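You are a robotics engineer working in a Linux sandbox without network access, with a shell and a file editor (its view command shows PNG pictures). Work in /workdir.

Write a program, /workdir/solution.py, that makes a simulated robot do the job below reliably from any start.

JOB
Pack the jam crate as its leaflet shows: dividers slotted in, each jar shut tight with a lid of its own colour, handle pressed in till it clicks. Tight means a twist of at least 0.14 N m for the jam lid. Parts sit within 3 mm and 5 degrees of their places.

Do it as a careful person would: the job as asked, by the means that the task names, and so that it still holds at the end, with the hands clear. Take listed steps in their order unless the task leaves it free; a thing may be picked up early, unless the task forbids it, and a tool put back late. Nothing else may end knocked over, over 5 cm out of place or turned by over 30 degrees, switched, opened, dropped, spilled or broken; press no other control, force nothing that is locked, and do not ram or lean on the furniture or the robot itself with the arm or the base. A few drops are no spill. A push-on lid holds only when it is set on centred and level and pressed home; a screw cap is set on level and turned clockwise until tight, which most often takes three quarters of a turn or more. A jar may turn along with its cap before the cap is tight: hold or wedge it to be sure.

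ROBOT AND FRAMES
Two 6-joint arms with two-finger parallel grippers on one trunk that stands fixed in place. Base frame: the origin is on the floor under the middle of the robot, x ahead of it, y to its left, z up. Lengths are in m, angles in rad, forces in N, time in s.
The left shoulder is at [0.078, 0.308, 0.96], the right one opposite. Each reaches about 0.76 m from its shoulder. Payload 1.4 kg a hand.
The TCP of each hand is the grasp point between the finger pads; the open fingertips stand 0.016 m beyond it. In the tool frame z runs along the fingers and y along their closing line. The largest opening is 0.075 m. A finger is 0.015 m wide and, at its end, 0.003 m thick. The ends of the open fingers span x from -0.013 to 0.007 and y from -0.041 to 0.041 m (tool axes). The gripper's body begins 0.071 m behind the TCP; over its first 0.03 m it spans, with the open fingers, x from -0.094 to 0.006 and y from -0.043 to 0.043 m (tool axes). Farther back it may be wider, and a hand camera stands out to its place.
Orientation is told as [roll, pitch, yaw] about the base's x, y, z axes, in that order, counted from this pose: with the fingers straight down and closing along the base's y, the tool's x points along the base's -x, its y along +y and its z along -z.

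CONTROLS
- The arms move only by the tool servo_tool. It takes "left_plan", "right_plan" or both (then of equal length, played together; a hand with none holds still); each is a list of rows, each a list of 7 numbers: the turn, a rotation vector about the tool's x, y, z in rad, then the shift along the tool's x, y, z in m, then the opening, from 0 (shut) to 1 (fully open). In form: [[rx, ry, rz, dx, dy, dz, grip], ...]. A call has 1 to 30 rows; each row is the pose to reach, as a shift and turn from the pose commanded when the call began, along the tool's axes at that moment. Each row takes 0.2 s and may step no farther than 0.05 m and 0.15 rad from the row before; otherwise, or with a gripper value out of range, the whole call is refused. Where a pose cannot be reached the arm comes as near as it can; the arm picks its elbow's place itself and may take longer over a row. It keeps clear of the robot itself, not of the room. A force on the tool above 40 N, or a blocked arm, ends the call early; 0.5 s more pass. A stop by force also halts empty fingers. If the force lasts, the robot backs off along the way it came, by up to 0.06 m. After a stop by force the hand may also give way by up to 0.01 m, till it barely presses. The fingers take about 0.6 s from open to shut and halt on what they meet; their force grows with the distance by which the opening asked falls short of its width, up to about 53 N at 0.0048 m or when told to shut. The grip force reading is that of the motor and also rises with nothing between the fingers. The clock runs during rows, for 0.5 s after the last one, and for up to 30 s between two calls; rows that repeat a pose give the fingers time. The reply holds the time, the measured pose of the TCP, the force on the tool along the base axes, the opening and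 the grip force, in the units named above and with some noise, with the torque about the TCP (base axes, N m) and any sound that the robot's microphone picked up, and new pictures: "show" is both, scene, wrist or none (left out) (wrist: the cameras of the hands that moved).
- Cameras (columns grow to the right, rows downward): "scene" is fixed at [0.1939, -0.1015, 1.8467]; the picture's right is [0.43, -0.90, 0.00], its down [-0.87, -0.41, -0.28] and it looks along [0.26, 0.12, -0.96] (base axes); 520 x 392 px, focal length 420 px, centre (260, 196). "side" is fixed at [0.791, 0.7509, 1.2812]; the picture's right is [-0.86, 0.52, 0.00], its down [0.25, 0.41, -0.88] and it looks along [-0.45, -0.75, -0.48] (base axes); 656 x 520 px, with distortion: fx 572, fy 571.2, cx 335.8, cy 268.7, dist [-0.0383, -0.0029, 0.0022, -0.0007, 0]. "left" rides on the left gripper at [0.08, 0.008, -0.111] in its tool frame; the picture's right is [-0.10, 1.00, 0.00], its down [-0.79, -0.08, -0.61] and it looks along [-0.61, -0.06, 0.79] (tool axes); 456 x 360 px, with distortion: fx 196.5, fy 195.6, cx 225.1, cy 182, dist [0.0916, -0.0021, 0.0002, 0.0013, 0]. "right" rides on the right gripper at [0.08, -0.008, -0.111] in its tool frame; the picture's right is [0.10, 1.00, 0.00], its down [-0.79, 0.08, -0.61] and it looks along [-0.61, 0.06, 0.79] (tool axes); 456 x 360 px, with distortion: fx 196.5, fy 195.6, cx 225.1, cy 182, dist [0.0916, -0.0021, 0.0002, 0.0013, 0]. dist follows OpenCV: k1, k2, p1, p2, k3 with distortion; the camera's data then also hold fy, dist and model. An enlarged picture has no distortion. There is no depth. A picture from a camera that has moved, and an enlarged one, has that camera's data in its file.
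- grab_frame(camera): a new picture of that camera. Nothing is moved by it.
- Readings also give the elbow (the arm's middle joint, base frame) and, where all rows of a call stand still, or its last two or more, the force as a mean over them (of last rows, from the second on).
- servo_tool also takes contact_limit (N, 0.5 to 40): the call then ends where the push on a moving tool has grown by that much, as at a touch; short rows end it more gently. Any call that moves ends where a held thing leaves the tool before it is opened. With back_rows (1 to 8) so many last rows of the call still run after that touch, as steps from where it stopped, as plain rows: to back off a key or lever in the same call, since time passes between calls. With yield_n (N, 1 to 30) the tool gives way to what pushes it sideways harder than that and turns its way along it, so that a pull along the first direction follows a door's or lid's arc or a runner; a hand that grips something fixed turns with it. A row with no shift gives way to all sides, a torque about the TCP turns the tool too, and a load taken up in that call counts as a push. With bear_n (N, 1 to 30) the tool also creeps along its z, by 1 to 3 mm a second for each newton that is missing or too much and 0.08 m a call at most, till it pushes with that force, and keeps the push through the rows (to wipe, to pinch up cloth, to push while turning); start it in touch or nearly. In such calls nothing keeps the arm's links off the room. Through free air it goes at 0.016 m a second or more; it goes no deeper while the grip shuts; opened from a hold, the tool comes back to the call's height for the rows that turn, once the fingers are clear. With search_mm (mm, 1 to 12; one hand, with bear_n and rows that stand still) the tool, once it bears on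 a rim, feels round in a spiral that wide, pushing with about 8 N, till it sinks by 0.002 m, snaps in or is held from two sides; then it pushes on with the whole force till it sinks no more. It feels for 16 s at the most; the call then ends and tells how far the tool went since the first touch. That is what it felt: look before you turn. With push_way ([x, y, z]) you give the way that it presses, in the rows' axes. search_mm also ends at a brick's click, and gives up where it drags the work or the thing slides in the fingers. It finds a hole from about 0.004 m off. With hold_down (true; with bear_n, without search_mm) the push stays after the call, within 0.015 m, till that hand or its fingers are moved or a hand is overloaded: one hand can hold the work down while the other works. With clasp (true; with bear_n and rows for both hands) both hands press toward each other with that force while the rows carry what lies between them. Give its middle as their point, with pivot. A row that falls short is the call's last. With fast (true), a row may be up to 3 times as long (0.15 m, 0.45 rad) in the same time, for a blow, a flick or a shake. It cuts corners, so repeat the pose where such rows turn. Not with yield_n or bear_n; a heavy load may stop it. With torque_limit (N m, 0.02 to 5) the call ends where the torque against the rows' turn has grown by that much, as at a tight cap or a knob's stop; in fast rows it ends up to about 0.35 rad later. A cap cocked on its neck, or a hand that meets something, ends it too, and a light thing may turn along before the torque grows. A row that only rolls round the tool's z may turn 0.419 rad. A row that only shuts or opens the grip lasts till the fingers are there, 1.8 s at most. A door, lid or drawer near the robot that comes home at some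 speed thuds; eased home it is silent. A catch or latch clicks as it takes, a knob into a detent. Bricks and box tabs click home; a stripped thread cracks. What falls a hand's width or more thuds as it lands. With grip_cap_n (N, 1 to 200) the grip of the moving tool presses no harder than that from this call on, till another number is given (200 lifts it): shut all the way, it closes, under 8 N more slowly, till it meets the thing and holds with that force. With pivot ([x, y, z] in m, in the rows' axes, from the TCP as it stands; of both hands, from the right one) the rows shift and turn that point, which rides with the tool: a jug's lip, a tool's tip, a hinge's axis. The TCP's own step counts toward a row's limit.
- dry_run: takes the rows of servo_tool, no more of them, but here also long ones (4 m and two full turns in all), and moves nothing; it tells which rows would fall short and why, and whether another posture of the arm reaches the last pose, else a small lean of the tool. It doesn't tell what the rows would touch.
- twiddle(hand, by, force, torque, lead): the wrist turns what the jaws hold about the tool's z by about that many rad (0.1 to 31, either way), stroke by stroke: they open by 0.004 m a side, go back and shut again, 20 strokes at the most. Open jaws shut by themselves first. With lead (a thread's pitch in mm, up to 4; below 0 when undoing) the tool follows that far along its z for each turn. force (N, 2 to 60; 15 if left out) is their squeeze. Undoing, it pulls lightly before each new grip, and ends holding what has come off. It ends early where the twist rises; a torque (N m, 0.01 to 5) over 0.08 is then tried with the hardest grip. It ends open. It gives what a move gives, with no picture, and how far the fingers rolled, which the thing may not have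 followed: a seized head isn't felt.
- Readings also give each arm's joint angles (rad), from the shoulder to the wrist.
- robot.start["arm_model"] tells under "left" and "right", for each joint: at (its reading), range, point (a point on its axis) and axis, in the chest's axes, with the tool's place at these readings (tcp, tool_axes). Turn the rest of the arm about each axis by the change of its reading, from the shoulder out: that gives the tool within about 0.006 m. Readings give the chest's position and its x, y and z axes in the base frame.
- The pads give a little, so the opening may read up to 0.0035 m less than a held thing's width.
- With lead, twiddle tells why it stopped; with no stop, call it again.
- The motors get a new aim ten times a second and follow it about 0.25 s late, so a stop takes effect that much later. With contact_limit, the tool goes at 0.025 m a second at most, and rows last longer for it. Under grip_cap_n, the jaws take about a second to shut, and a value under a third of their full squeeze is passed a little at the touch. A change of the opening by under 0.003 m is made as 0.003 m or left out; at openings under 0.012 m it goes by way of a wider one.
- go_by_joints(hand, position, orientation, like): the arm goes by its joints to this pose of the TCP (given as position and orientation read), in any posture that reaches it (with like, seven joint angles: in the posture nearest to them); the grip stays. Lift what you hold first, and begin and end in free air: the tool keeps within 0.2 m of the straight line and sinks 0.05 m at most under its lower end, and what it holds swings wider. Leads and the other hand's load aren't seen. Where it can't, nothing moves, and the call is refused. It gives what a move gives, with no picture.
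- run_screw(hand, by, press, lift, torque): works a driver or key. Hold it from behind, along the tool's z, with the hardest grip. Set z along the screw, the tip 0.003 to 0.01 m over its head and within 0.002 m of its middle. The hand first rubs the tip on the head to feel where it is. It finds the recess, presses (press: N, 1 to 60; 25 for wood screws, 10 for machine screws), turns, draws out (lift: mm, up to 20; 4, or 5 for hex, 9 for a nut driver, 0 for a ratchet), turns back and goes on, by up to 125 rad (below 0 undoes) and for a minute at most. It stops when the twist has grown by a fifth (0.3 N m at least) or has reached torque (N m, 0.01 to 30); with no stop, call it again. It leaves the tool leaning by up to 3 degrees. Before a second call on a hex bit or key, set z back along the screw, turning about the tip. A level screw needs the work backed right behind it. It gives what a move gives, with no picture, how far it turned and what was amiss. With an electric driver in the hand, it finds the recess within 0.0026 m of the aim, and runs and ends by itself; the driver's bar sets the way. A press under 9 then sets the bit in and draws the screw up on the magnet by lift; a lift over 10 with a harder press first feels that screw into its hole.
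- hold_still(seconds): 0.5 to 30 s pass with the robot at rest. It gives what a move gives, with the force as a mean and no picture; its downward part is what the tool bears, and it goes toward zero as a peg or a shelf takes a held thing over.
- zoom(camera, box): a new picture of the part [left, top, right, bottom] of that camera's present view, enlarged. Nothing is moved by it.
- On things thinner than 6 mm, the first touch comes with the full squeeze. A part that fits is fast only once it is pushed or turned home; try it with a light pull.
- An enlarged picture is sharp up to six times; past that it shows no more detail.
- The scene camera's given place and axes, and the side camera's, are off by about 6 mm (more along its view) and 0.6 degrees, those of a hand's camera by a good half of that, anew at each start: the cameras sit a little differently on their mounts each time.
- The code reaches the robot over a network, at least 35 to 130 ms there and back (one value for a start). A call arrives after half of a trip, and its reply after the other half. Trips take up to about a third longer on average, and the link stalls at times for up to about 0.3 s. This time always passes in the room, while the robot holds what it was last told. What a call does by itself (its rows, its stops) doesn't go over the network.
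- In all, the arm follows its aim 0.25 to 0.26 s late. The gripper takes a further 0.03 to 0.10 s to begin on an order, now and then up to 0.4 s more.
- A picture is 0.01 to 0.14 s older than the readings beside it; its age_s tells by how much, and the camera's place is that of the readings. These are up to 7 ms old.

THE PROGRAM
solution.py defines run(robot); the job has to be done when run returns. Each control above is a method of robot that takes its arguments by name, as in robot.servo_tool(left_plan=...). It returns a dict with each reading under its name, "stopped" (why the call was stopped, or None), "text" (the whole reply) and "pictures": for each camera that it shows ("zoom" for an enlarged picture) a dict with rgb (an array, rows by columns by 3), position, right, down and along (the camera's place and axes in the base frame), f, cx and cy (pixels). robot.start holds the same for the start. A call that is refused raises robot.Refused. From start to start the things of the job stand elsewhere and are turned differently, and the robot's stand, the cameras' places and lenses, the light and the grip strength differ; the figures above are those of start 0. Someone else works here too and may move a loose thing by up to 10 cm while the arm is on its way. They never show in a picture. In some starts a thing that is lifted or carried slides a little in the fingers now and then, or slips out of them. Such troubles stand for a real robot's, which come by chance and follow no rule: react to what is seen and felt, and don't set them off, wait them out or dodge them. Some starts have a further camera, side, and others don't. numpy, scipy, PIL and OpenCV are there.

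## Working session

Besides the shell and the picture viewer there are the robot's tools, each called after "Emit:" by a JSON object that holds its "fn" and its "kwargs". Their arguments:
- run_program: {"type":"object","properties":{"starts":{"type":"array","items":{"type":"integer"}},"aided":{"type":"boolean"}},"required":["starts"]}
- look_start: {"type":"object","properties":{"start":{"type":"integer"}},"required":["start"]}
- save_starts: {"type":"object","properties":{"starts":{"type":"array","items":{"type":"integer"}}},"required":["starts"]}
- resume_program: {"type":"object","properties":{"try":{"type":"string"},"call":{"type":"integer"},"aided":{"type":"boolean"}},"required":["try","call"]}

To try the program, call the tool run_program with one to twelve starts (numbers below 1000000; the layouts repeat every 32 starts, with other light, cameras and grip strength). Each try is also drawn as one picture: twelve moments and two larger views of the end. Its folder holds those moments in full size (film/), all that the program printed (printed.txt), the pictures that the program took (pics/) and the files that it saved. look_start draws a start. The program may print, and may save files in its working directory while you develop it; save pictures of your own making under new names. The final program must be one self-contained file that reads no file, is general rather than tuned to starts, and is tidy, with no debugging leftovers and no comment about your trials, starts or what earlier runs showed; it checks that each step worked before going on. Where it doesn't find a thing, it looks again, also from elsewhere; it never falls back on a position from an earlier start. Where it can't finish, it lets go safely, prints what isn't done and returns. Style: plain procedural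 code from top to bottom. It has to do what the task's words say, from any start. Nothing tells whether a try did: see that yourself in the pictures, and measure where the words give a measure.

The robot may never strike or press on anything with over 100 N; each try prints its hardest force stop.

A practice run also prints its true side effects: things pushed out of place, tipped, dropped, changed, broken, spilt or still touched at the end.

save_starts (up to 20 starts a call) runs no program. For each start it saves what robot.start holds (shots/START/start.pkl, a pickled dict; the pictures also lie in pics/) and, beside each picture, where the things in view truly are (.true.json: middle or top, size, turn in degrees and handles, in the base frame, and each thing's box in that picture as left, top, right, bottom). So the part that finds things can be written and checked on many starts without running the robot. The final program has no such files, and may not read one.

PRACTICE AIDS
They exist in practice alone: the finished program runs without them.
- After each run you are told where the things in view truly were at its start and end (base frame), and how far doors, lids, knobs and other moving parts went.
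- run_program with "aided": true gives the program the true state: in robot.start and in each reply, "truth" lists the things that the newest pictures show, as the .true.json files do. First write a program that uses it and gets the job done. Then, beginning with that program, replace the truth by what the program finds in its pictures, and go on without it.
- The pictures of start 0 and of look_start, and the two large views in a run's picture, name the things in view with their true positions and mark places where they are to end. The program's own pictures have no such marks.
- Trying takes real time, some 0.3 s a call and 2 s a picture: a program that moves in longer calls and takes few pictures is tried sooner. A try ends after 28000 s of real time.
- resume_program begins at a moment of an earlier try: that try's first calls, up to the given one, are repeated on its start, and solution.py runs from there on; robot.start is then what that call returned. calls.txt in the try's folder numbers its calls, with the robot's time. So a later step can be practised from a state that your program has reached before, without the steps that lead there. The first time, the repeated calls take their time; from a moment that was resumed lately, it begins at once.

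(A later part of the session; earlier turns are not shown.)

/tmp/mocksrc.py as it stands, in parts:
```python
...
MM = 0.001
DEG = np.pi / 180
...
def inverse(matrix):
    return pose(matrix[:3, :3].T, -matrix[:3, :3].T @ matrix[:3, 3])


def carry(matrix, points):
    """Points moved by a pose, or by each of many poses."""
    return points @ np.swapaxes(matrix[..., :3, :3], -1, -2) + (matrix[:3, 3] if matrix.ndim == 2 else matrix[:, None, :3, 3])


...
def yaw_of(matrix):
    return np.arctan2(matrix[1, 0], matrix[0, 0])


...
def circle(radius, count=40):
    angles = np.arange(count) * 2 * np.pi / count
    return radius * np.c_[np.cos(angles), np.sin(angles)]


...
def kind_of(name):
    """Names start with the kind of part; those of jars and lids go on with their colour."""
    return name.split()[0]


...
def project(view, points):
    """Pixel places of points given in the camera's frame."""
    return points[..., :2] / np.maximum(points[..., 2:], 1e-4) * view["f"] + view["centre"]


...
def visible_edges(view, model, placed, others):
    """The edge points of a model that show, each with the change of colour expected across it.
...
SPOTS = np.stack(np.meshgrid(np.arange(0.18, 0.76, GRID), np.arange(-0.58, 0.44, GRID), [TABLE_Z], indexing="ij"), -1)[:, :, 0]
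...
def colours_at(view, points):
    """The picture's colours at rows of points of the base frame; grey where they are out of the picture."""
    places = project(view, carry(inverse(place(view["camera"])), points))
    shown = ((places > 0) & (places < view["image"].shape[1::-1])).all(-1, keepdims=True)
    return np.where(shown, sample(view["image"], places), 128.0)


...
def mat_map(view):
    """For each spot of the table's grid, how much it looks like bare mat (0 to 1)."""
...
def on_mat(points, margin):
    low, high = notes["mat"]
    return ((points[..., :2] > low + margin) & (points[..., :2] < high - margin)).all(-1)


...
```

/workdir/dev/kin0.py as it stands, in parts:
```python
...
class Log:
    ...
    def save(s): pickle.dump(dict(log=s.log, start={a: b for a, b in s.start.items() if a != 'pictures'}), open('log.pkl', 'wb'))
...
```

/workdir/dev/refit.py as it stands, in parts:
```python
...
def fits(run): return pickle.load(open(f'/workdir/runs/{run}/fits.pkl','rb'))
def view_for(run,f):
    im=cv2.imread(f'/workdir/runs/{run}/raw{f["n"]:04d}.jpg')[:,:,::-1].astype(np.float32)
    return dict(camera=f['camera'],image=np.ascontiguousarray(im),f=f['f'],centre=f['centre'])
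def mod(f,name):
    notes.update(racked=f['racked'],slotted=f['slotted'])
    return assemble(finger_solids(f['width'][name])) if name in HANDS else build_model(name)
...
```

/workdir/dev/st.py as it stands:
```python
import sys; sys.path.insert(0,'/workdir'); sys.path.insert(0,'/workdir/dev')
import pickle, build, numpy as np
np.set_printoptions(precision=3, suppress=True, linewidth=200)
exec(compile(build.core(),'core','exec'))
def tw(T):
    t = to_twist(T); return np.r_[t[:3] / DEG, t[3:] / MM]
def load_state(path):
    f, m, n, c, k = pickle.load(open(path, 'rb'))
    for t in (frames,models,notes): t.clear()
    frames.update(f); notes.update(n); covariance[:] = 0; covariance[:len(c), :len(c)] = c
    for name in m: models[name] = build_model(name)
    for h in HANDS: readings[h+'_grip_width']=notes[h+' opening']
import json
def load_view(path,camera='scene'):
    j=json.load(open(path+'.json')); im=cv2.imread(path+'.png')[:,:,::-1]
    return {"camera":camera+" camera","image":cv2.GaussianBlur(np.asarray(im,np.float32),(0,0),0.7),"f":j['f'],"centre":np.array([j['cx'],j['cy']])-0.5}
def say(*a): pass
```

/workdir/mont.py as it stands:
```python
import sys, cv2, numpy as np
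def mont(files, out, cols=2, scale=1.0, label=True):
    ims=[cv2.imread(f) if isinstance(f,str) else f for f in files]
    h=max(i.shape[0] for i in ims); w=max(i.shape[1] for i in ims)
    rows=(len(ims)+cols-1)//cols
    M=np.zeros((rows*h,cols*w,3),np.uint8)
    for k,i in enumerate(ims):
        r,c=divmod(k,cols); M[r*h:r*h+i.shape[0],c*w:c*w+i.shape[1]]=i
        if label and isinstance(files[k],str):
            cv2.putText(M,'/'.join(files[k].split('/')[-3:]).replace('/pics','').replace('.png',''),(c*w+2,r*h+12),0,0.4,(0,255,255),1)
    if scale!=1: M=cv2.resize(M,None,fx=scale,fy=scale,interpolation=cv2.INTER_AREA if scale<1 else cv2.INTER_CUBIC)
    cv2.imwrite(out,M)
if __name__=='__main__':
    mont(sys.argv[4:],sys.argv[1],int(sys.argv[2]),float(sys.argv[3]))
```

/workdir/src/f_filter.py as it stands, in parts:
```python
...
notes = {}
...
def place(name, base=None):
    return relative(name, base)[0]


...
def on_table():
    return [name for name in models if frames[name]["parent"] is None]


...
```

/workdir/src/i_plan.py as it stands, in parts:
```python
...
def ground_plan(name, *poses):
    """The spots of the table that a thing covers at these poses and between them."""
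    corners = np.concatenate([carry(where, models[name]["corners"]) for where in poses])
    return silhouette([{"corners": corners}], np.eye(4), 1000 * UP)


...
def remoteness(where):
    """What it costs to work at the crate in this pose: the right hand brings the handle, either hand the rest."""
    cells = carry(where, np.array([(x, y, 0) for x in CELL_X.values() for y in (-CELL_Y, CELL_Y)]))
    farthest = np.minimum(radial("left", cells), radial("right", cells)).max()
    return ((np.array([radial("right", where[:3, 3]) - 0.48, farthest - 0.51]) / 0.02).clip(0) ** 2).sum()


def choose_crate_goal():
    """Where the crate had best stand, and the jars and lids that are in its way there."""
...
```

View /workdir/v/a.png

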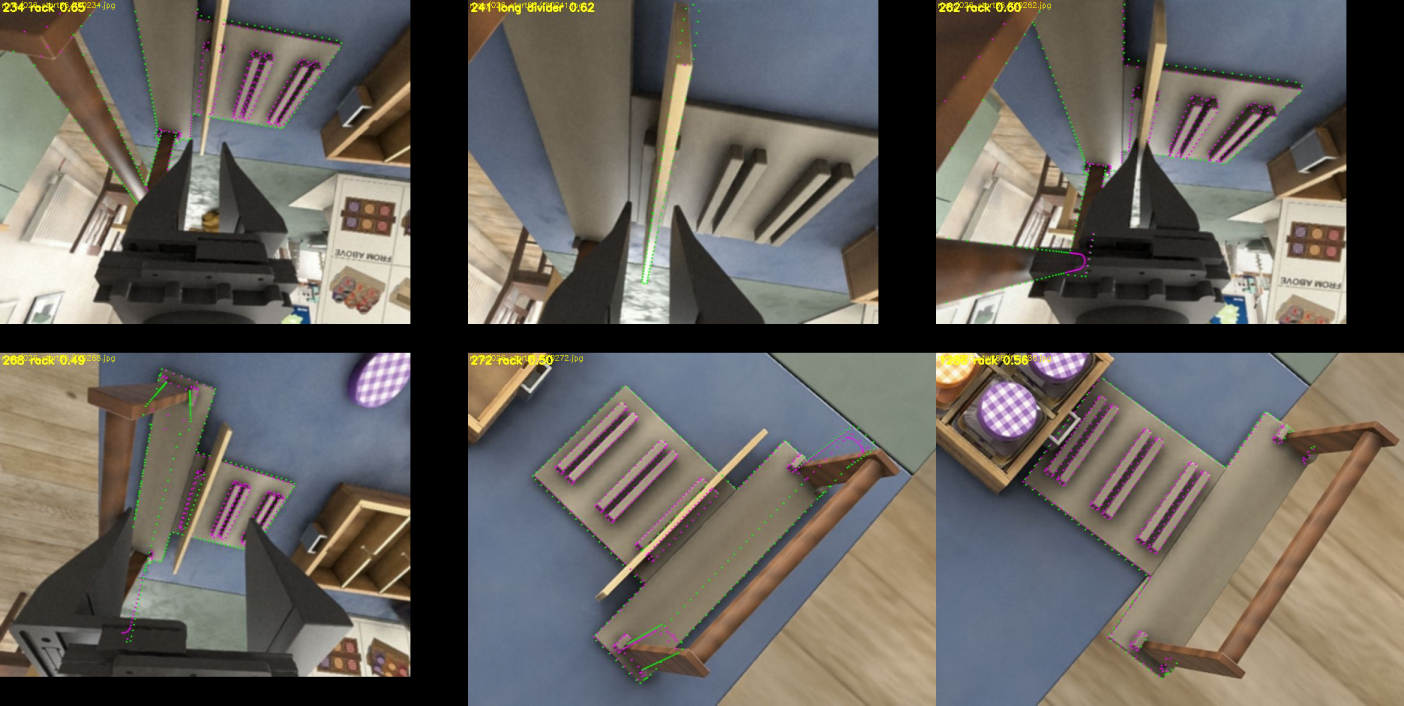

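```bash
cd /workdir && sed -n '1,3p;41,43p;63,70p;84,86p;105,108p' runs/026_start66/trace.txt | cut -c1-150; sed -n '194,270p' runs/026_start66/trace.txt | grep -v -E "fit scene (jar|lid)|labels|pattern" | cut -c1-150; python3 mont.py v/a.png 3 0.5 runs/026_start66/film/00_0s.png runs/026_start66/film/03_146s.png runs/026_start66/film/04_224s.png runs/026_start66/film/05_310s.png runs/026_start66/film/06_494s.png runs/026_start66/film/11_1371s.png
```

```text
[4 6s] fit scene crate q 0.75 n 468 moved [ -0.3   0.1  -1.8   2.6   0.9 -12.5] other 0.75 
[5 6s] fit scene rack q 0.74 n 835 moved [ 0.1 -0.2 -2.6 -5.5 -6.1  1.6] other 0.74 
[6 6s] fit scene jar orange 1 q 0.82 n 212 moved [ 0.2  0.1  0.8 -0.8 -2.4 -0.4] other 0.82 
[43 52s] PLAN lid red 2 -> None left cost 11.1 pitch 35 [369. -37.]
[46 65s] bare {}
[47 65s] fit scene crate q 0.69 n 468 moved [-0.1 -0.1 -0.1 -0.1  0.2 -0.7] other 0.69 
[80 95s] PLAN lid orange 1 -> None right cost 15.1 pitch 45 [315.  92.]
[83 108s] bare {}
[84 108s] fit scene crate q 0.52 n 468 moved [ 0.  -0.  -0.  -0.2  0.4 -1.1] other 0.51 
[85 108s] fit right lid orange 1 q 0.64 n 64 moved [-0.2  0.6  0.1  1.5  0.7  1.3] other 0.62 
[87 110s] fit right lid orange 1 q 0.00 n 5 moved [0. 0. 0. 0. 0. 0.]  REJECTED
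[87 110s] SETBACK 28
[91 118s] fit scene crate q 0.76 n 468 moved [-0.  -0.  -0.  -0.1  0.2 -0.6] other 0.76 
[92 118s] fit scene rack q 0.74 n 777 moved [-0.1 -0.1 -0.  -0.5  0.   1.6] other 0.74 
[105 118s] PLAN lid orange 1 -> None right cost 15.5 pitch 45 [315.  92.]
[107 129s] bare {}
[108 129s] fit scene crate q 0.52 n 468 moved [ 0.  -0.  -0.  -0.2  0.4 -1. ] other 0.52 
[134 155s] PLAN short divider 1 -> crate right cost 4.7 pitch 30 [-28.5   0. ]
[136 159s] bare {}
[137 159s] fit scene crate q 0.65 n 444 moved [-0.  -0.  -0.  -0.2  0.4 -1.3] other 0.65 
[138 159s] fit right rack q 0.71 n 491 moved [-0.5 -0.1 -0.4 -0.2 -1.5 -1.5] other 0.71 
[262 263s] fit right rack q 0.60 n 416 moved [-0.1  0.   0.  -0.8 -0.3 -1. ] other 0.60 
[262 263s] down [ 0.1 -0.1 -0.1  0.9 -0.1 -0.8] [-1.3, 0.6, 10.9]
[268 270s] fit right rack q 0.49 n 435 moved [ -0.5   0.2   0.4  -8.  -12.5   0.8] other 0.19 
[268 270s] SLIPPED rack
[269 270s] fit right long divider q 0.87 n 103 moved [ 2.6 -0.  -0.3  1.1  0.3 -1.7] other 0.91 
[269 270s] LEFT AT long divider [ 1.1  0.1 -0.1  0.2 -0.3 -0.1]
[271 275s] fit scene crate q 0.76 n 597 moved [ 0.  -0.1 -0.  -0.6 -0.  -0.1] other 0.76 
[272 275s] fit scene rack q 0.50 n 634 moved [-0.2  0.   0.3 -1.7 -4.2  2.9] other 0.49 
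[285 275s] checkpoint
[285 275s] PLAN crate -> None left cost 1.0 pitch 10 [512.3  -6.3]
[287 284s] bare {}
[288 284s] fit left  crate q 0.79 n 424 moved [ 0.4 -0.  -0.  -0.4  0.7 -0.2] other 0.79 
[290 286s] fit left  crate q 0.81 n 391 moved [ 0.   0.1  0.1 -0.7 -0.1 -0.9]  
[294 289s] fit left  crate q 0.78 n 364 moved [ 0.1 -0.1  0.1 -0.6  1.2  0.8]  
[294 289s] before close [-0.2 -0.1 -0.   0.3  0.8  1.6]
[295 290s] width 0.0077
[299 294s] lower [ 0.   0.2 -0.1  0.1  0.2  2. ] lag 1.8 [4.1, -2.2, -0.8]
[300 295s] lower [ 0.1 -0.3  0.1  0.6  0.9  0.9] lag 3.6 [3.3, -1.7, 0.3]
[301 296s] lower [ 0.1 -0.2  0.1  0.4  0.5  0.2] lag 5.9 [-2.0, 1.4, -0.4]
[302 297s] lower [ 0.1 -0.2 -0.   0.6  0.7  0. ] lag 8.8 [-1.6, 1.2, 2.0]
[303 298s] lower [ 0.1 -0.2  0.   0.5  0.7  0. ] lag 9.4 [1.5, 0.5, 0.2]
[304 298s] lower [ 0.1 -0.2 -0.   0.8  0.5  0.2] lag 10.2 [0.9, 0.1, 0.9]
[305 299s] lower [ 0.1 -0.2 -0.   0.4  0.8 -0.1] lag 10.5 [1.7, -0.9, 0.8]
[309 302s] fit left  crate q 0.80 n 406 moved [ 0.1 -0.1 -0.1 -0.6 -0.1  0.6] other 0.79 
[309 302s] checkpoint
[309 302s] PLAN crate -> None left cost 1.2 pitch 15 [ 498.5 -122.1]
[311 304s] bare {}
[312 304s] fit left  crate q 0.81 n 416 moved [ 0.1 -0.  -0.   0.5  0.  -0. ] other 0.81 
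[314 306s] fit left  crate q 0.81 n 397 moved [ 0.1  0.  -0.1  0.7 -0.7  0.2]  
[318 309s] fit left  crate q 0.79 n 339 moved [ 0.   0.   0.1 -0.8  0.6 -0.2]  
[318 309s] before close [-0.   0.   0.2  1.1 -0.1  0.6]
[319 310s] width 0.0077
[323 317s] lower [ 0.2 -0.4  0.1  0.8  0.   1.6] lag 1.3 [1.7, -0.9, 0.2]
[324 318s] lower [ 0.1  0.   0.1 -0.7  0.4  0.6] lag 3.3 [-8.4, 6.8, -0.3]
[325 319s] lower [ 0.1 -0.1 -0.   0.7 -0.5  1.1] lag 6.8 [-1.7, 1.8, 0.5]
[326 320s] lower [ 0.1 -0.3 -0.1  0.8  0.1  0.4] lag 9.1 [-1.4, 1.8, 1.5]
[327 320s] lower [ 0.1 -0.3 -0.1  0.8  0.1  0.7] lag 10.0 [-1.7, 1.7, 0.1]
[328 321s] lower [-0.  -0.1  0.  -0.6  1.8 -0. ] lag 9.9 [-5.6, 5.1, 0.7]
[329 322s] lower [ 0.  -0.2 -0.2  1.6 -0.3  0.7] lag 11.2 [0.3, 0.2, 1.1]
[333 325s] fit left  crate q 0.80 n 374 moved [ 0.2 -0.2 -0.2  0.1  0.3  1. ] other 0.80 
[333 325s] checkpoint
[333 325s] PLAN long divider -> crate right cost 21.6 pitch 15 [0. 0.]
[336 337s] bare {}
[337 337s] fit scene crate q 0.75 n 600 moved [ 0.   0.1  0.2 -2.   0.6 -0.7] other 0.75 
[338 337s] fit right rack q 0.11 n 296 moved [ 0.1  0.2  0.1 -1.3 -1.9  1.6] other 0.17 REJECTED
[338 337s] SETBACK 24
[342 345s] fit scene crate q 0.76 n 600 moved [-0.   0.1  0.1 -0.1  0.1 -0.6] other 0.76 
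[343 345s] fit scene rack q 0.04 n 598 moved [ 0.   0.1  0.1 -0.3  0.  -0. ] other 0.13 REJECTED
[343 345s] LOST rack
[362 345s] fit scene rack q 0.35 n 630 moved [-0.1 -0.1  0.3 -0.5 -7.5  0.2] other 0.34 
[362 345s] checkpoint
[362 345s] PLAN long divider -> crate right cost 2.2 pitch 11 [0. 0.]
[364 360s] bare {}
```

View /workdir/v/a.png

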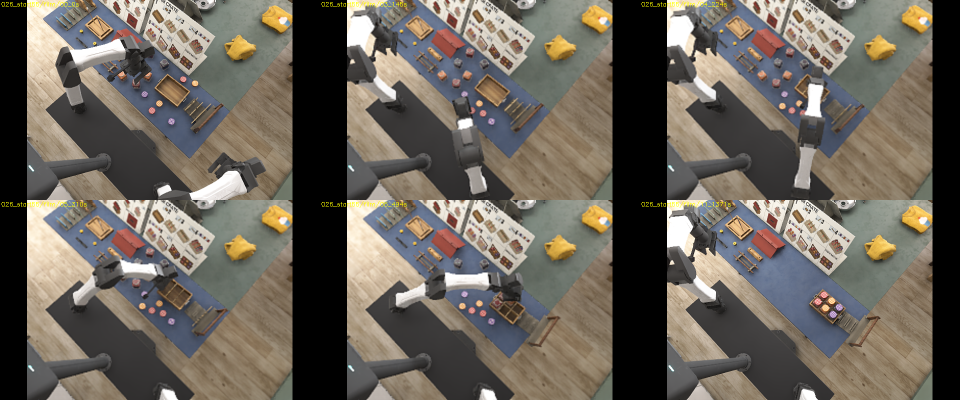

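```bash
cd /workdir/dev && cat > q1.py <<'E'
from st import *
import glob
for p in sorted(glob.glob('/workdir/runs/026_start66/state*.pkl'))[:13]:
    load_state(p)
    c,r=place('crate'),place('rack')
    print(p[-8:-4], 'crate',(c[:2,3]/MM).round(), round(yaw_of(c)/DEG), 'rack',(r[:2,3]/MM).round(), round(yaw_of(r)/DEG), 'rem %.1f'%remoteness(c), notes['moved'])
    if p[-8:-4] in('0134','0179','0230','0285','0309'):
        g,w=choose_crate_goal(); print('    goal',(g[:2,3]/MM).round(),w, 'rem %.1f'%remoteness(g))
print(notes['mat'])
E
python3 q1.py; cd ..; python3 - <<'E'
from PIL import Image
ims=[Image.open(f'/workdir/runs/026_start66/film/{n}.png') for n in ('04_224s','05_310s','06_494s')]
print(ims[0].size)
W=Image.new('RGB',(1350,450))
for i,im in enumerate(ims):
    w,h=im.size; W.paste(im.crop((int(.42*w),int(.3*h),int(.42*w)+int(.55*h),int(.85*h))).resize((450,450),Image.BICUBIC),(450*i,0))
W.save('/workdir/v/a.png')
E
```

```text
0043 crate [511.  23.] -86 rack [ 521. -201.] -2 rem 18.5 []
0080 crate [512.  23.] -87 rack [ 522. -201.] -2 rem 19.3 ['lid red 2']
0105 crate [513.  23.] -87 rack [ 523. -201.] -2 rem 19.6 ['lid red 2']
0134 crate [513.  23.] -87 rack [ 523. -201.] -2 rem 19.7 ['lid red 2', 'lid orange 1']
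    goal [513.  23.] [] rem 19.7
0179 crate [513.  23.] -87 rack [ 523. -201.] -2 rem 19.6 ['lid red 2', 'lid orange 1']
    goal [513.  23.] [] rem 19.6
0230 crate [513.  24.] -87 rack [ 522. -201.] -3 rem 19.4 ['lid red 2', 'lid orange 1']
    goal [513.  24.] [] rem 19.4
0285 crate [512.  24.] -87 rack [ 515. -216.] -2 rem 19.3 ['lid red 2', 'lid orange 1']
    goal [512.  -6.] [] rem 16.2
0309 crate [509.  -2.] -87 rack [ 515. -215.] -2 rem 15.7 ['lid red 2', 'lid orange 1', 'crate']
    goal [ 499. -122.] [] rem 0.3
0333 crate [ 496. -116.] -87 rack [ 514. -215.] -2 rem 0.4 ['lid red 2', 'lid orange 1', 'crate', 'crate']
0362 crate [ 497. -114.] -87 rack [ 519. -302.] 5 rem 0.4 ['lid red 2', 'lid orange 1', 'crate', 'crate']
0403 crate [ 497. -114.] -87 rack [ 519. -302.] 5 rem 0.4 ['lid red 2', 'lid orange 1', 'crate', 'crate']
0445 crate [ 497. -114.] -87 rack [ 519. -302.] 5 rem 0.4 ['lid red 2', 'lid orange 1', 'crate', 'crate']
0485 crate [ 497. -114.] -87 rack [ 520. -303.] 5 rem 0.5 ['lid red 2', 'lid orange 1', 'crate', 'crate']
[[ 0.282 -0.313]
 [ 0.654  0.437]]
(640, 400)
```

View /workdir/v/a.png

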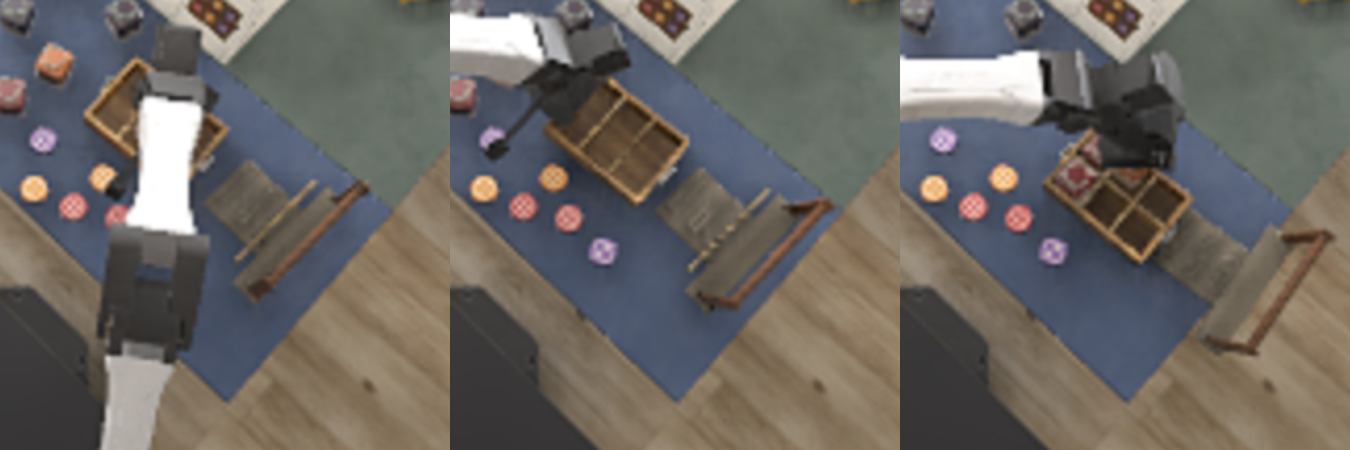

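```bash
cd /workdir/dev && cat > q1.py <<'E'
from st import *
ims=[]
for n in ('0043','0105','0134','0309'):
    load_state('/workdir/runs/026_start66/state%s.pkl'%n)
    im=np.full(SPOTS.shape[:2]+(3,),255,np.uint8)
    im[on_mat(SPOTS,0)]=(255,220,200)
    for nm in on_table(): im[ground_plan(nm,place(nm))>0]={'crate':(0,150,200),'rack':(120,120,120),'jar':(0,180,0),'lid':(200,0,200)}[kind_of(nm)]
    im[notes['room']==0]=(0,0,255)
    g,w=choose_crate_goal()
    c=ground_plan('crate',g); im[(c-cv2.erode(c,np.ones((3,3))))>0]=0
    print(n,(g[:2,3]/MM).round(),w)
    ims.append(cv2.resize(im[::-1,::-1][25:170,20:290],None,fx=2.4,fy=2.4,interpolation=cv2.INTER_NEAREST))
cv2.imwrite('/workdir/v/a.png',np.vstack([np.hstack(ims[:2]),np.hstack(ims[2:])]))
E
python3 q1.py
```

```text
0043 [511.  23.] []
0105 [513.  23.] []
0134 [513.  23.] []
0309 [ 499. -122.] []
```

View /workdir/v/a.png

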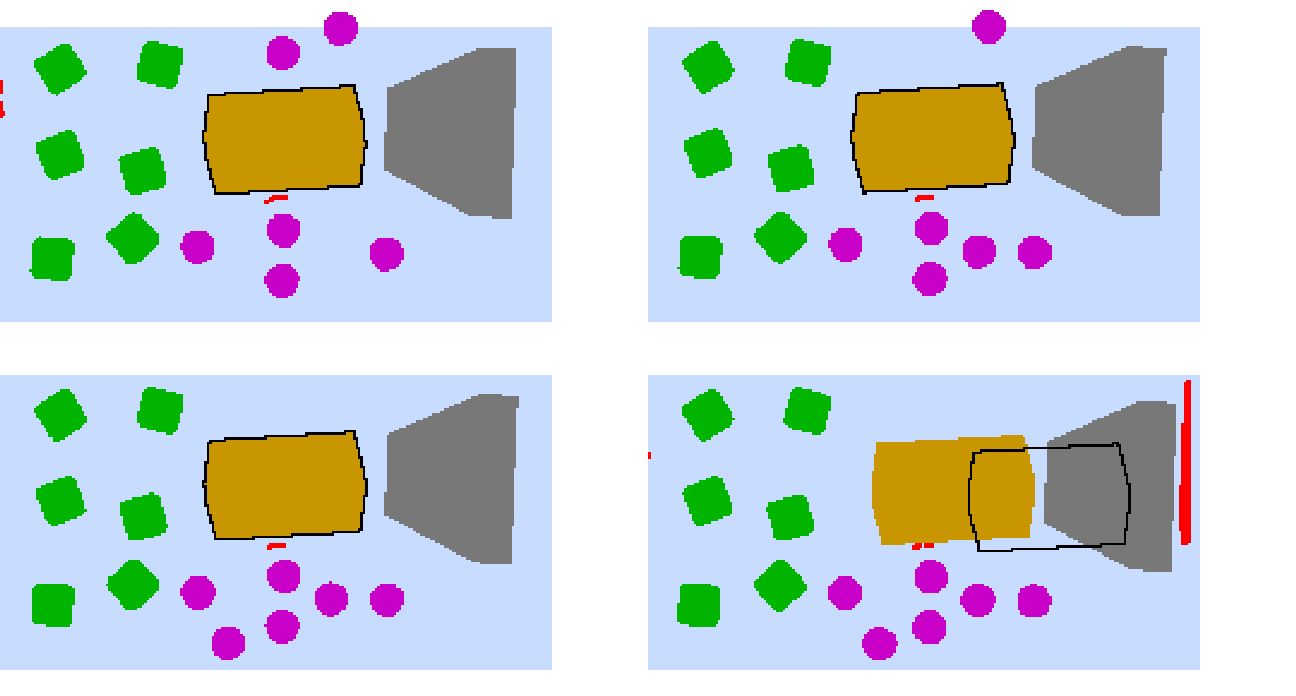

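```bash
cd /workdir && ls runs/026_start66/pics | head -30 | tr '\n' ' '; cd dev; cat > q1.py <<'E'
from st import *
import glob
load_state('/workdir/runs/026_start66/state0043.pkl')
f=sorted(glob.glob('/workdir/runs/026_start66/pics/*zoom*.png'))[0]
v=load_view(f[:-4])
P=SPOTS[notes['room']==0]; P=P[(P[:,1]<0.1)&(P[:,0]<.5)]
u=project(v,carry(inverse(place('scene camera')),P)); print(f,u.mean(0),len(P))
im=cv2.imread(f); x,y=u.mean(0).astype(int)
c=cv2.resize(im[y-30:y+30,x-40:x+40],None,fx=7,fy=7,interpolation=cv2.INTER_CUBIC); d=c.copy()
for p in u: cv2.circle(d,tuple(((p-(x-40,y-30)+.5)*7).astype(int)),2,(0,0,255),-1)
cv2.imwrite('/workdir/v/a.png',np.hstack([c,d]))
print(colours_at(v,P[None]).round()[0][:6], np.median(colours_at(v,SPOTS)[mat_map(v)>.9],axis=0))
E
python3 q1.py
```

```text
000_left.json 000_left.png 000_right.json 000_right.png 000_scene.json 000_scene.png 000_side.json 000_side.png 004_zoom.json 004_zoom.png 005_zoom.json 005_zoom.png 006_zoom.json 006_zoom.png 007_zoom.json 007_zoom.png 009_zoom.json 009_zoom.png 010_zoom.json 010_zoom.png 011_zoom.json 011_zoom.png 012_zoom.json 012_zoom.png 013_zoom.json 013_zoom.png 014_zoom.json 014_zoom.png 015_zoom.json 015_zoom.png /workdir/runs/026_start66/pics/004_zoom.png [237.243 170.787] 21
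[[71. 76. 87.]
 [74. 78. 90.]
 [66. 70. 81.]
 [67. 72. 82.]
 [69. 74. 84.]
 [71. 75. 86.]] [100.237 112.147 133.599]
```

View /workdir/v/a.png

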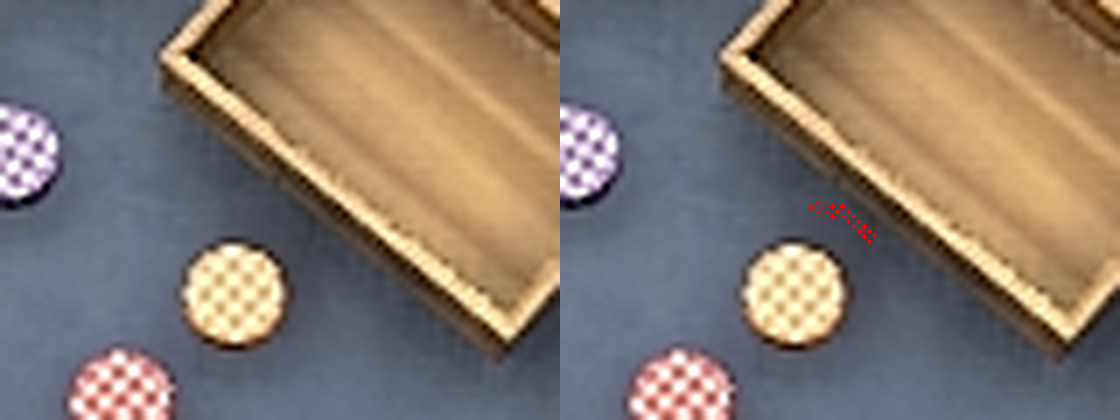

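```bash
cd /workdir && for s in 65 75; do n=$(grep -n "PLAN long" runs/026_start$s/trace.txt | head -1 | cut -d: -f1); m=$(grep -n "LEFT AT long" runs/026_start$s/trace.txt | head -1 | cut -d: -f1); sed -n "$n,${m}p" runs/026_start$s/trace.txt | grep -v -E "bare|scene crate" | cut -c1-130; done
```

```text
[180 182s] PLAN long divider -> crate right cost 3.1 pitch 7 [0. 0.]
[184 185s] fit right rack q 0.71 n 400 moved [ 0.  -0.1  0.1  0.7 -4.   0.7] other 0.71 
[185 185s] fit right long divider q 0.89 n 75 moved [ 0.1  0.   0.   0.  -0.1  0. ] other 0.89 
[187 187s] fit right long divider q 0.97 n 75 moved [-0.3  0.1  0.   0.3 -0.4 -0.2]  
[194 193s] fit right long divider q 0.87 n 102 moved [ 0.   0.   0.1 -0.   0.7  0.1]  
[194 193s] before close [-0.   0.1  0.   0.8 -1.   1.5]
[195 194s] width 0.003
[198 196s] fit right long divider q 0.79 n 62 moved [ 2.6 -4.4 -0.1  3.4  1.7  1.8] other 0.69 
[198 196s] SLIPPED long divider
[198 196s] deliver long divider crate 0.0
[200 200s] fit right long divider q 0.41 n 62 moved [-0.  -0.   0.  -0.  -0.1 -0.1] other 0.44 
[201 200s] fit right crate q 0.76 n 383 moved [-0.1 -0.1  0.2 -0.7 -0.9  0.7] other 0.75 
[203 202s] fit right crate q 0.74 n 381 moved [-0.  -0.1  0.1 -0.1 -0.4 -0.6]  
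[204 202s] fit right long divider q 0.44 n 43 moved [-0.  -0.1  0.   0.1 -0.1 -0. ] other 0.44 
[206 204s] settled [-0.  -0.1  0.1  0.8  0.1 38.5]
[207 205s] lower [ 0.   0.   0.1  1.2  0.3 37.6] lag 2.1 [-7.0, -4.1, 2.1]
[208 206s] lower [ 0.2 -0.  -0.2 -0.6  0.1 35. ] lag 2.5 [7.7, 4.0, -0.5]
[209 206s] lower [ 0.1  0.2  0.1  0.5  1.  29.2] lag -0.3 [10.3, 8.6, 2.7]
[210 207s] lower [ 0.1  0.3 -0.  -1.3  0.2 28. ] lag 1.8 [1.8, 1.9, 2.8]
[211 208s] lower [ 0.1  0.1 -0.  -0.6  0.7 28.2] lag 5.0 [5.3, 3.4, 3.7]
[212 209s] lower [ 0.1  0.1 -0.2 -1.2  0.5 27.5] lag 7.3 [-2.0, 0.1, 3.5]
[213 210s] lower [ 0.1  0.1  0.1 -0.7  0.6 27.2] lag 10.0 [0.3, 0.3, 5.0]
[214 210s] lower [ 0.1  0.2 -0.  -1.2  0.5 27.2] lag 10.6 [-2.1, -0.3, 4.6]
[215 211s] lower [ 0.1  0.1 -0.2 -0.9  0.2 27.3] lag 11.3 [2.6, 2.1, 4.0]
[216 212s] lower [-0.   0.5  0.1 -0.9  0.6 26.8] lag 11.4 [-2.5, -0.2, 4.0]
[217 213s] lower [-0.   0.4  0.1 -0.5  0.8 26.6] lag 11.8 [-3.8, -1.9, 4.3]
[218 214s] lower [-0.   0.4  0.1 -0.4  0.5 26.4] lag 12.2 [0.2, 1.2, 4.8]
[219 214s] lower [-0.3  0.2 -0.  -0.5  0.3 25.6] lag 12.0 [-10.1, -3.6, 5.4]
[220 215s] lower [-0.2 -0.1 -0.  -0.7 -0.4 26.2] lag 13.2 [2.9, 6.6, 5.2]
[221 216s] lower [ 0.1 -0.1  0.  -0.9  0.1 25.5] lag 13.1 [-5.1, 0.3, 4.6]
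[222 217s] lower [ 0.7  0.1 -0.  -0.8 -0.  25.1] lag 13.3 [-8.7, -2.8, 5.2]
[223 218s] lower [ 0.5  0.1 -0.  -0.3 -0.6 24.8] lag 13.6 [-5.8, -1.1, 4.6]
[224 218s] lower [ 0.2 -0.  -0.2  0.7 -0.7 23.9] lag 13.3 [7.4, 5.4, 6.1]
[225 219s] lower [-0.1  0.  -0.2  1.6 -0.4 22.3] lag 12.3 [-1.4, -0.4, 6.2]
[226 220s] lower [-0.7 -0.4 -0.1  2.2 -0.2 22.1] lag 12.7 [1.4, 1.8, 5.7]
[227 221s] lower [-0.9 -0.4 -0.1  0.7 -0.8 21.6] lag 12.8 [-2.0, 0.3, 6.5]
[232 228s] fit right crate q 0.71 n 427 moved [-0.1 -0.1 -0.4  1.   0.7  0. ] other 0.71 
[233 228s] fit right long divider q 0.84 n 109 moved [-0.1  8.8  0.4 -3.6 -1.1 21.9] other 0.12 
[233 228s] SLIPPED long divider
[233 228s] LEFT AT long divider [-0.   8.6  0.5 -3.3 -1.4 21.3]
[216 235s] PLAN long divider -> crate right cost 3.1 pitch 11 [0. 0.]
[220 238s] fit right rack q 0.73 n 385 moved [-0.3 -0.1  0.3  0.4 -3.3  0.9] other 0.74 
[221 238s] fit right long divider q 0.99 n 69 moved [ 0.   0.  -0.  -0.3  0.1  0.1] other 0.99 
[223 241s] fit right long divider q 0.98 n 66 moved [-0.3  0.   0.2 -0.2  1.8 -0.2]  
[226 243s] fit right long divider q 0.89 n 71 moved [-0.2  0.   0.2 -0.   0.2  0.1]  
[226 243s] before close [ 0.   0.1 -0.1  0.6 -0.6  0.8]
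[227 244s] width 0.003
[230 247s] fit right long divider q 0.70 n 61 moved [-2.5  0.3  0.1  0.1 -1.2  0.1] other 0.69 
[230 247s] deliver long divider crate 0.0
[232 251s] fit right long divider q 0.70 n 61 moved [ 0.   0.1 -0.  -0.2 -0.  -0.1] other 0.72 
[233 251s] fit right crate q 0.80 n 373 moved [-0.3  0.   0.  -2.3 -1.1  0.7] other 0.81 
[235 253s] fit right crate q 0.82 n 346 moved [-0.2 -0.1 -0.1 -0.2  0.3 -0.4]  
[236 253s] fit right long divider q 0.73 n 61 moved [-0.   0.  -0.  -0.  -0.1 -0.1] other 0.73 
[238 255s] settled [ 0.1  0.   0.1  0.2 -0.5 38.5]
[239 256s] lower [ 0.   0.1  0.1 -0.2  0.6 36.5] lag 1.0 [2.0, 1.3, 1.2]
[240 257s] lower [-0.2  0.1 -0.1  0.7 -0.7 35.1] lag 2.6 [-2.3, -2.6, 0.4]
[241 258s] lower [-0.2 -0.7  0.   0.9 -0.6 34.3] lag 4.8 [3.0, 3.3, 2.4]
[242 258s] lower [-0.2 -0.4  0.2  1.7  0.5 33.2] lag 6.6 [-8.2, -7.5, 2.1]
[243 259s] lower [-0.1 -0.4 -0.1  0.2 -1.  33.8] lag 10.3 [-6.3, -4.1, 1.7]
[244 260s] lower [-0.2 -0.3  0.1  1.4 -0.1 33.7] lag 10.7 [-4.7, -4.0, 1.6]
[245 261s] lower [-0.2 -0.4  0.  -0.  -1.4 33.7] lag 11.4 [-0.6, 0.5, 2.5]
[246 261s] lower [ 0.2 -0.1 -0.   1.1  0.2 33.7] lag 12.0 [-11.1, -9.7, 2.9]
[247 262s] lower [ 0.2 -0.1 -0.1  1.  -0.3 34.1] lag 13.0 [-3.2, -2.8, 3.1]
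[248 263s] lower [ 0.  -0.2  0.1  2.1 -0.1 34.3] lag 13.8 [4.7, 3.7, 5.1]
[249 264s] lower [-0.3 -0.4  0.   1.1 -0.6 33.4] lag 13.5 [2.6, 1.7, 4.3]
[250 264s] lower [-0.4 -0.4 -0.  -0.5 -1.4 32.8] lag 13.4 [-9.5, -6.7, 1.6]
[251 265s] lower [-0.1 -0.   0.1 -0.2 -1.4 33.2] lag 14.5 [-6.7, -4.8, 3.4]
[252 266s] lower [ 0.   0.   0.1 -0.2 -2.  33.4] lag 15.3 [-5.3, -3.7, 3.0]
[253 267s] lower [ 0.4  0.2 -0.   0.1 -1.3 33.7] lag 16.2 [-6.2, -3.9, 3.0]
[254 268s] lower [ 0.   0.  -0.1  1.4 -0.5 32.7] lag 15.7 [2.7, 1.9, 5.5]
[255 268s] lower [-0.1 -0.  -0.2  1.8  0.2 32.1] lag 15.7 [2.5, 0.9, 5.4]
[256 269s] lower [-0.4 -0.2 -0.1  1.2  0.6 30.6] lag 14.9 [-7.5, -6.2, 5.1]
[257 270s] lower [-0.4 -0.4  0.  -0.3  0.4 29.8] lag 14.6 [-8.6, -6.8, 2.3]
[258 271s] lower [-0.4 -0.3  0.   0.8 -0.1 30.2] lag 3.5 [-1.3, 0.0, 4.5]
[259 272s] lower [-0.1  0.  -0.1 -0.2 -1.1 30.3] lag 6.6 [6.6, 3.3, 4.7]
[260 272s] lower [-0.1  0.  -0.  -0.2  0.4 26.4] lag 5.7 [2.9, 1.3, 5.2]
[261 273s] lower [-0.1  0.1  0.  -0.4  0.3 25.3] lag 7.6 [0.1, 0.3, 6.1]
[262 274s] lower [ 0.4  0.5 -0.  -1.2  0.9 21.7] lag 6.9 [2.7, 1.6, 6.3]
[263 275s] lower [ 0.1  0.2 -0.2 -1.8 -0.2 21.7] lag 10.0 [9.6, 6.4, 7.4]
[264 276s] lower [-0.   0.2 -0.1 -2.1  0.1 21.2] lag 10.1 [2.2, 3.0, 7.2]
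[265 277s] lower [ 0.   0.4 -0.1 -2.3  0.3 20.7] lag 10.2 [-3.9, -2.9, 7.3]
[266 277s] lower [ 0.4  0.4  0.  -1.   1.2 21.1] lag 11.1 [-9.4, -6.7, 7.1]
[267 278s] lower [ 0.3  0.3 -0.  -1.1  0.6 21.3] lag 11.9 [-0.4, -0.2, 8.2]
[268 279s] lower [ 0.   0.1  0.  -0.7  0.9 21.2] lag 12.5 [1.5, 2.1, 8.6]
[269 280s] lower [ 0.   0.1  0.  -0.7  1.  21.1] lag 13.0 [1.6, 0.1, 9.2]
[270 281s] lower [-0.   0.1 -0.1 -2.1  0.  20.8] lag 13.3 [3.8, 2.3, 9.4]
[271 281s] lower [-0.   0.2 -0.1 -2.3 -0.1 20.4] lag 13.5 [-5.8, -4.5, 9.6]
[272 282s] lower [ 0.3  0.2 -0.  -0.9  0.6 20.8] lag 14.4 [3.5, 1.7, 10.4]
[273 283s] lower [ 0.5  0.3 -0.3 -2.  -0.5 20.9] lag 15.1 [3.2, 2.7, 9.1]
[274 284s] lower [ 0.4  0.4 -0.  -0.3  0.7 20.6] lag 15.4 [-4.9, -4.7, 9.9]
[275 284s] lower [ 0.1  0.1 -0.   0.2  0.8 20.7] lag 16.2 [4.1, 1.4, 10.5]
[276 285s] lower [-0.4  0.1  0.1  0.   0.9 20.6] lag 16.7 [1.8, -0.3, 10.9]
[277 286s] lower [-0.4  0.  -0.  -0.2  0.8 20.7] lag 17.3 [2.9, 0.6, 11.2]
[282 292s] fit right crate q 0.73 n 395 moved [ 0.  -0.   0.   0.7 -0.3  0.1] other 0.73 
[283 292s] fit right long divider q 0.90 n 93 moved [-0.1 -8.9 -0.4  3.7 -0.5 22.3] other 0.15 
[283 292s] SLIPPED long divider
[283 292s] LEFT AT long divider [-0.  -8.8 -0.4  3.5 -0.6 21.9]
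```

```bash
cd /workdir && python3 mont.py v/a.png 3 0.7 runs/026_start65/fit0198.jpg runs/026_start65/fit0200.jpg runs/026_start65/fit0204.jpg runs/026_start75/fit0230.jpg runs/026_start75/fit0232.jpg runs/026_start75/fit0236.jpg
```

```text
(no output)
```

View /workdir/v/a.png

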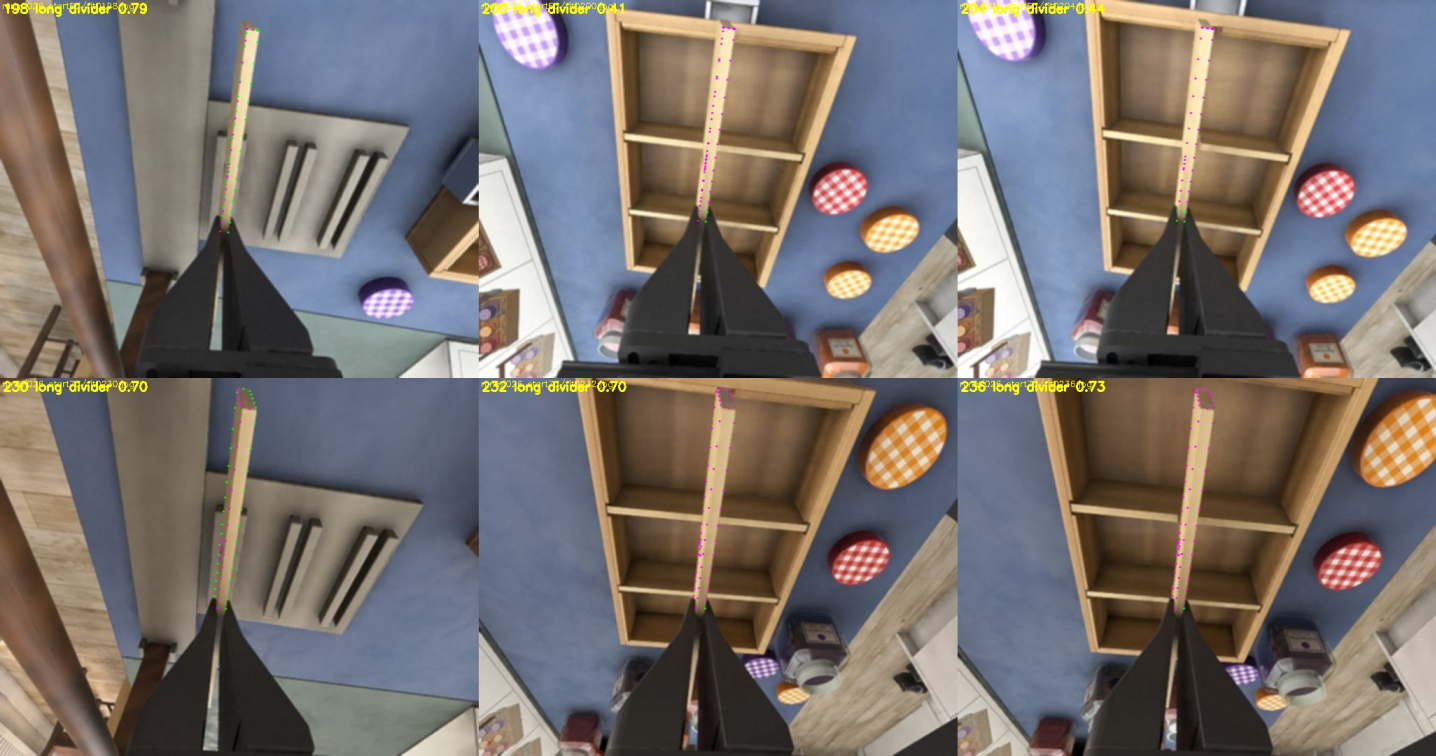

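```bash
cd /workdir/dev && cat > q1.py <<'E'
from refit import *
out=[]
for run,n in (('026_start65',198),('026_start75',230),('026_start75',232),('026_start66',246)):
    f=[f for f in fits(run) if f['n']==n][0]; v=view_for(run,f); m=mod(f,f['name'])
    hand=f['others']['right']
    for tag,P in (('prior',f['first'][0]),('fit',f['placed'])):
        inh=inverse(hand)@P
        print(run,n,tag,'normal in hand',inh[:3,1].round(3))
        i,cue,w=visible_edges(v,m,P,[])
        u=project(v,carry(P,m['point'][i])); lo=project(v,carry(f['first'][0],m['corners'])); c=np.array([lo[:,0].mean(),lo[:,1].min()+75]).astype(int)
        k=3; x0,y0=c[0]-25,max(0,c[1]-85)
        im=cv2.resize(v['image'][y0:y0+190,x0:x0+56,::-1].astype(np.uint8),None,fx=k,fy=k,interpolation=cv2.INTER_CUBIC)
        for p in u: cv2.circle(im,tuple((((p-(x0,y0)+.5)*k-.5)*16).astype(int)),20,(0,0,255),-1,cv2.LINE_AA,4)
        cv2.putText(im,tag,(2,14),0,.5,(0,255,255),1); out.append(im)
cv2.imwrite('/workdir/v/a.png',np.hstack(out))
E
python3 q1.py
```

```text
026_start65 198 prior normal in hand [-0.003  0.999 -0.036]
026_start65 198 fit normal in hand [-0.007  0.997 -0.08 ]
026_start75 230 prior normal in hand [-0.007  0.999 -0.037]
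026_start75 230 fit normal in hand [0.003 1.    0.005]
026_start75 232 prior normal in hand [0.002 1.    0.005]
026_start75 232 fit normal in hand [0.002 1.    0.004]
026_start66 246 prior normal in hand [-0.018  0.999 -0.037]
026_start66 246 fit normal in hand [-0.001  1.     0.003]
```

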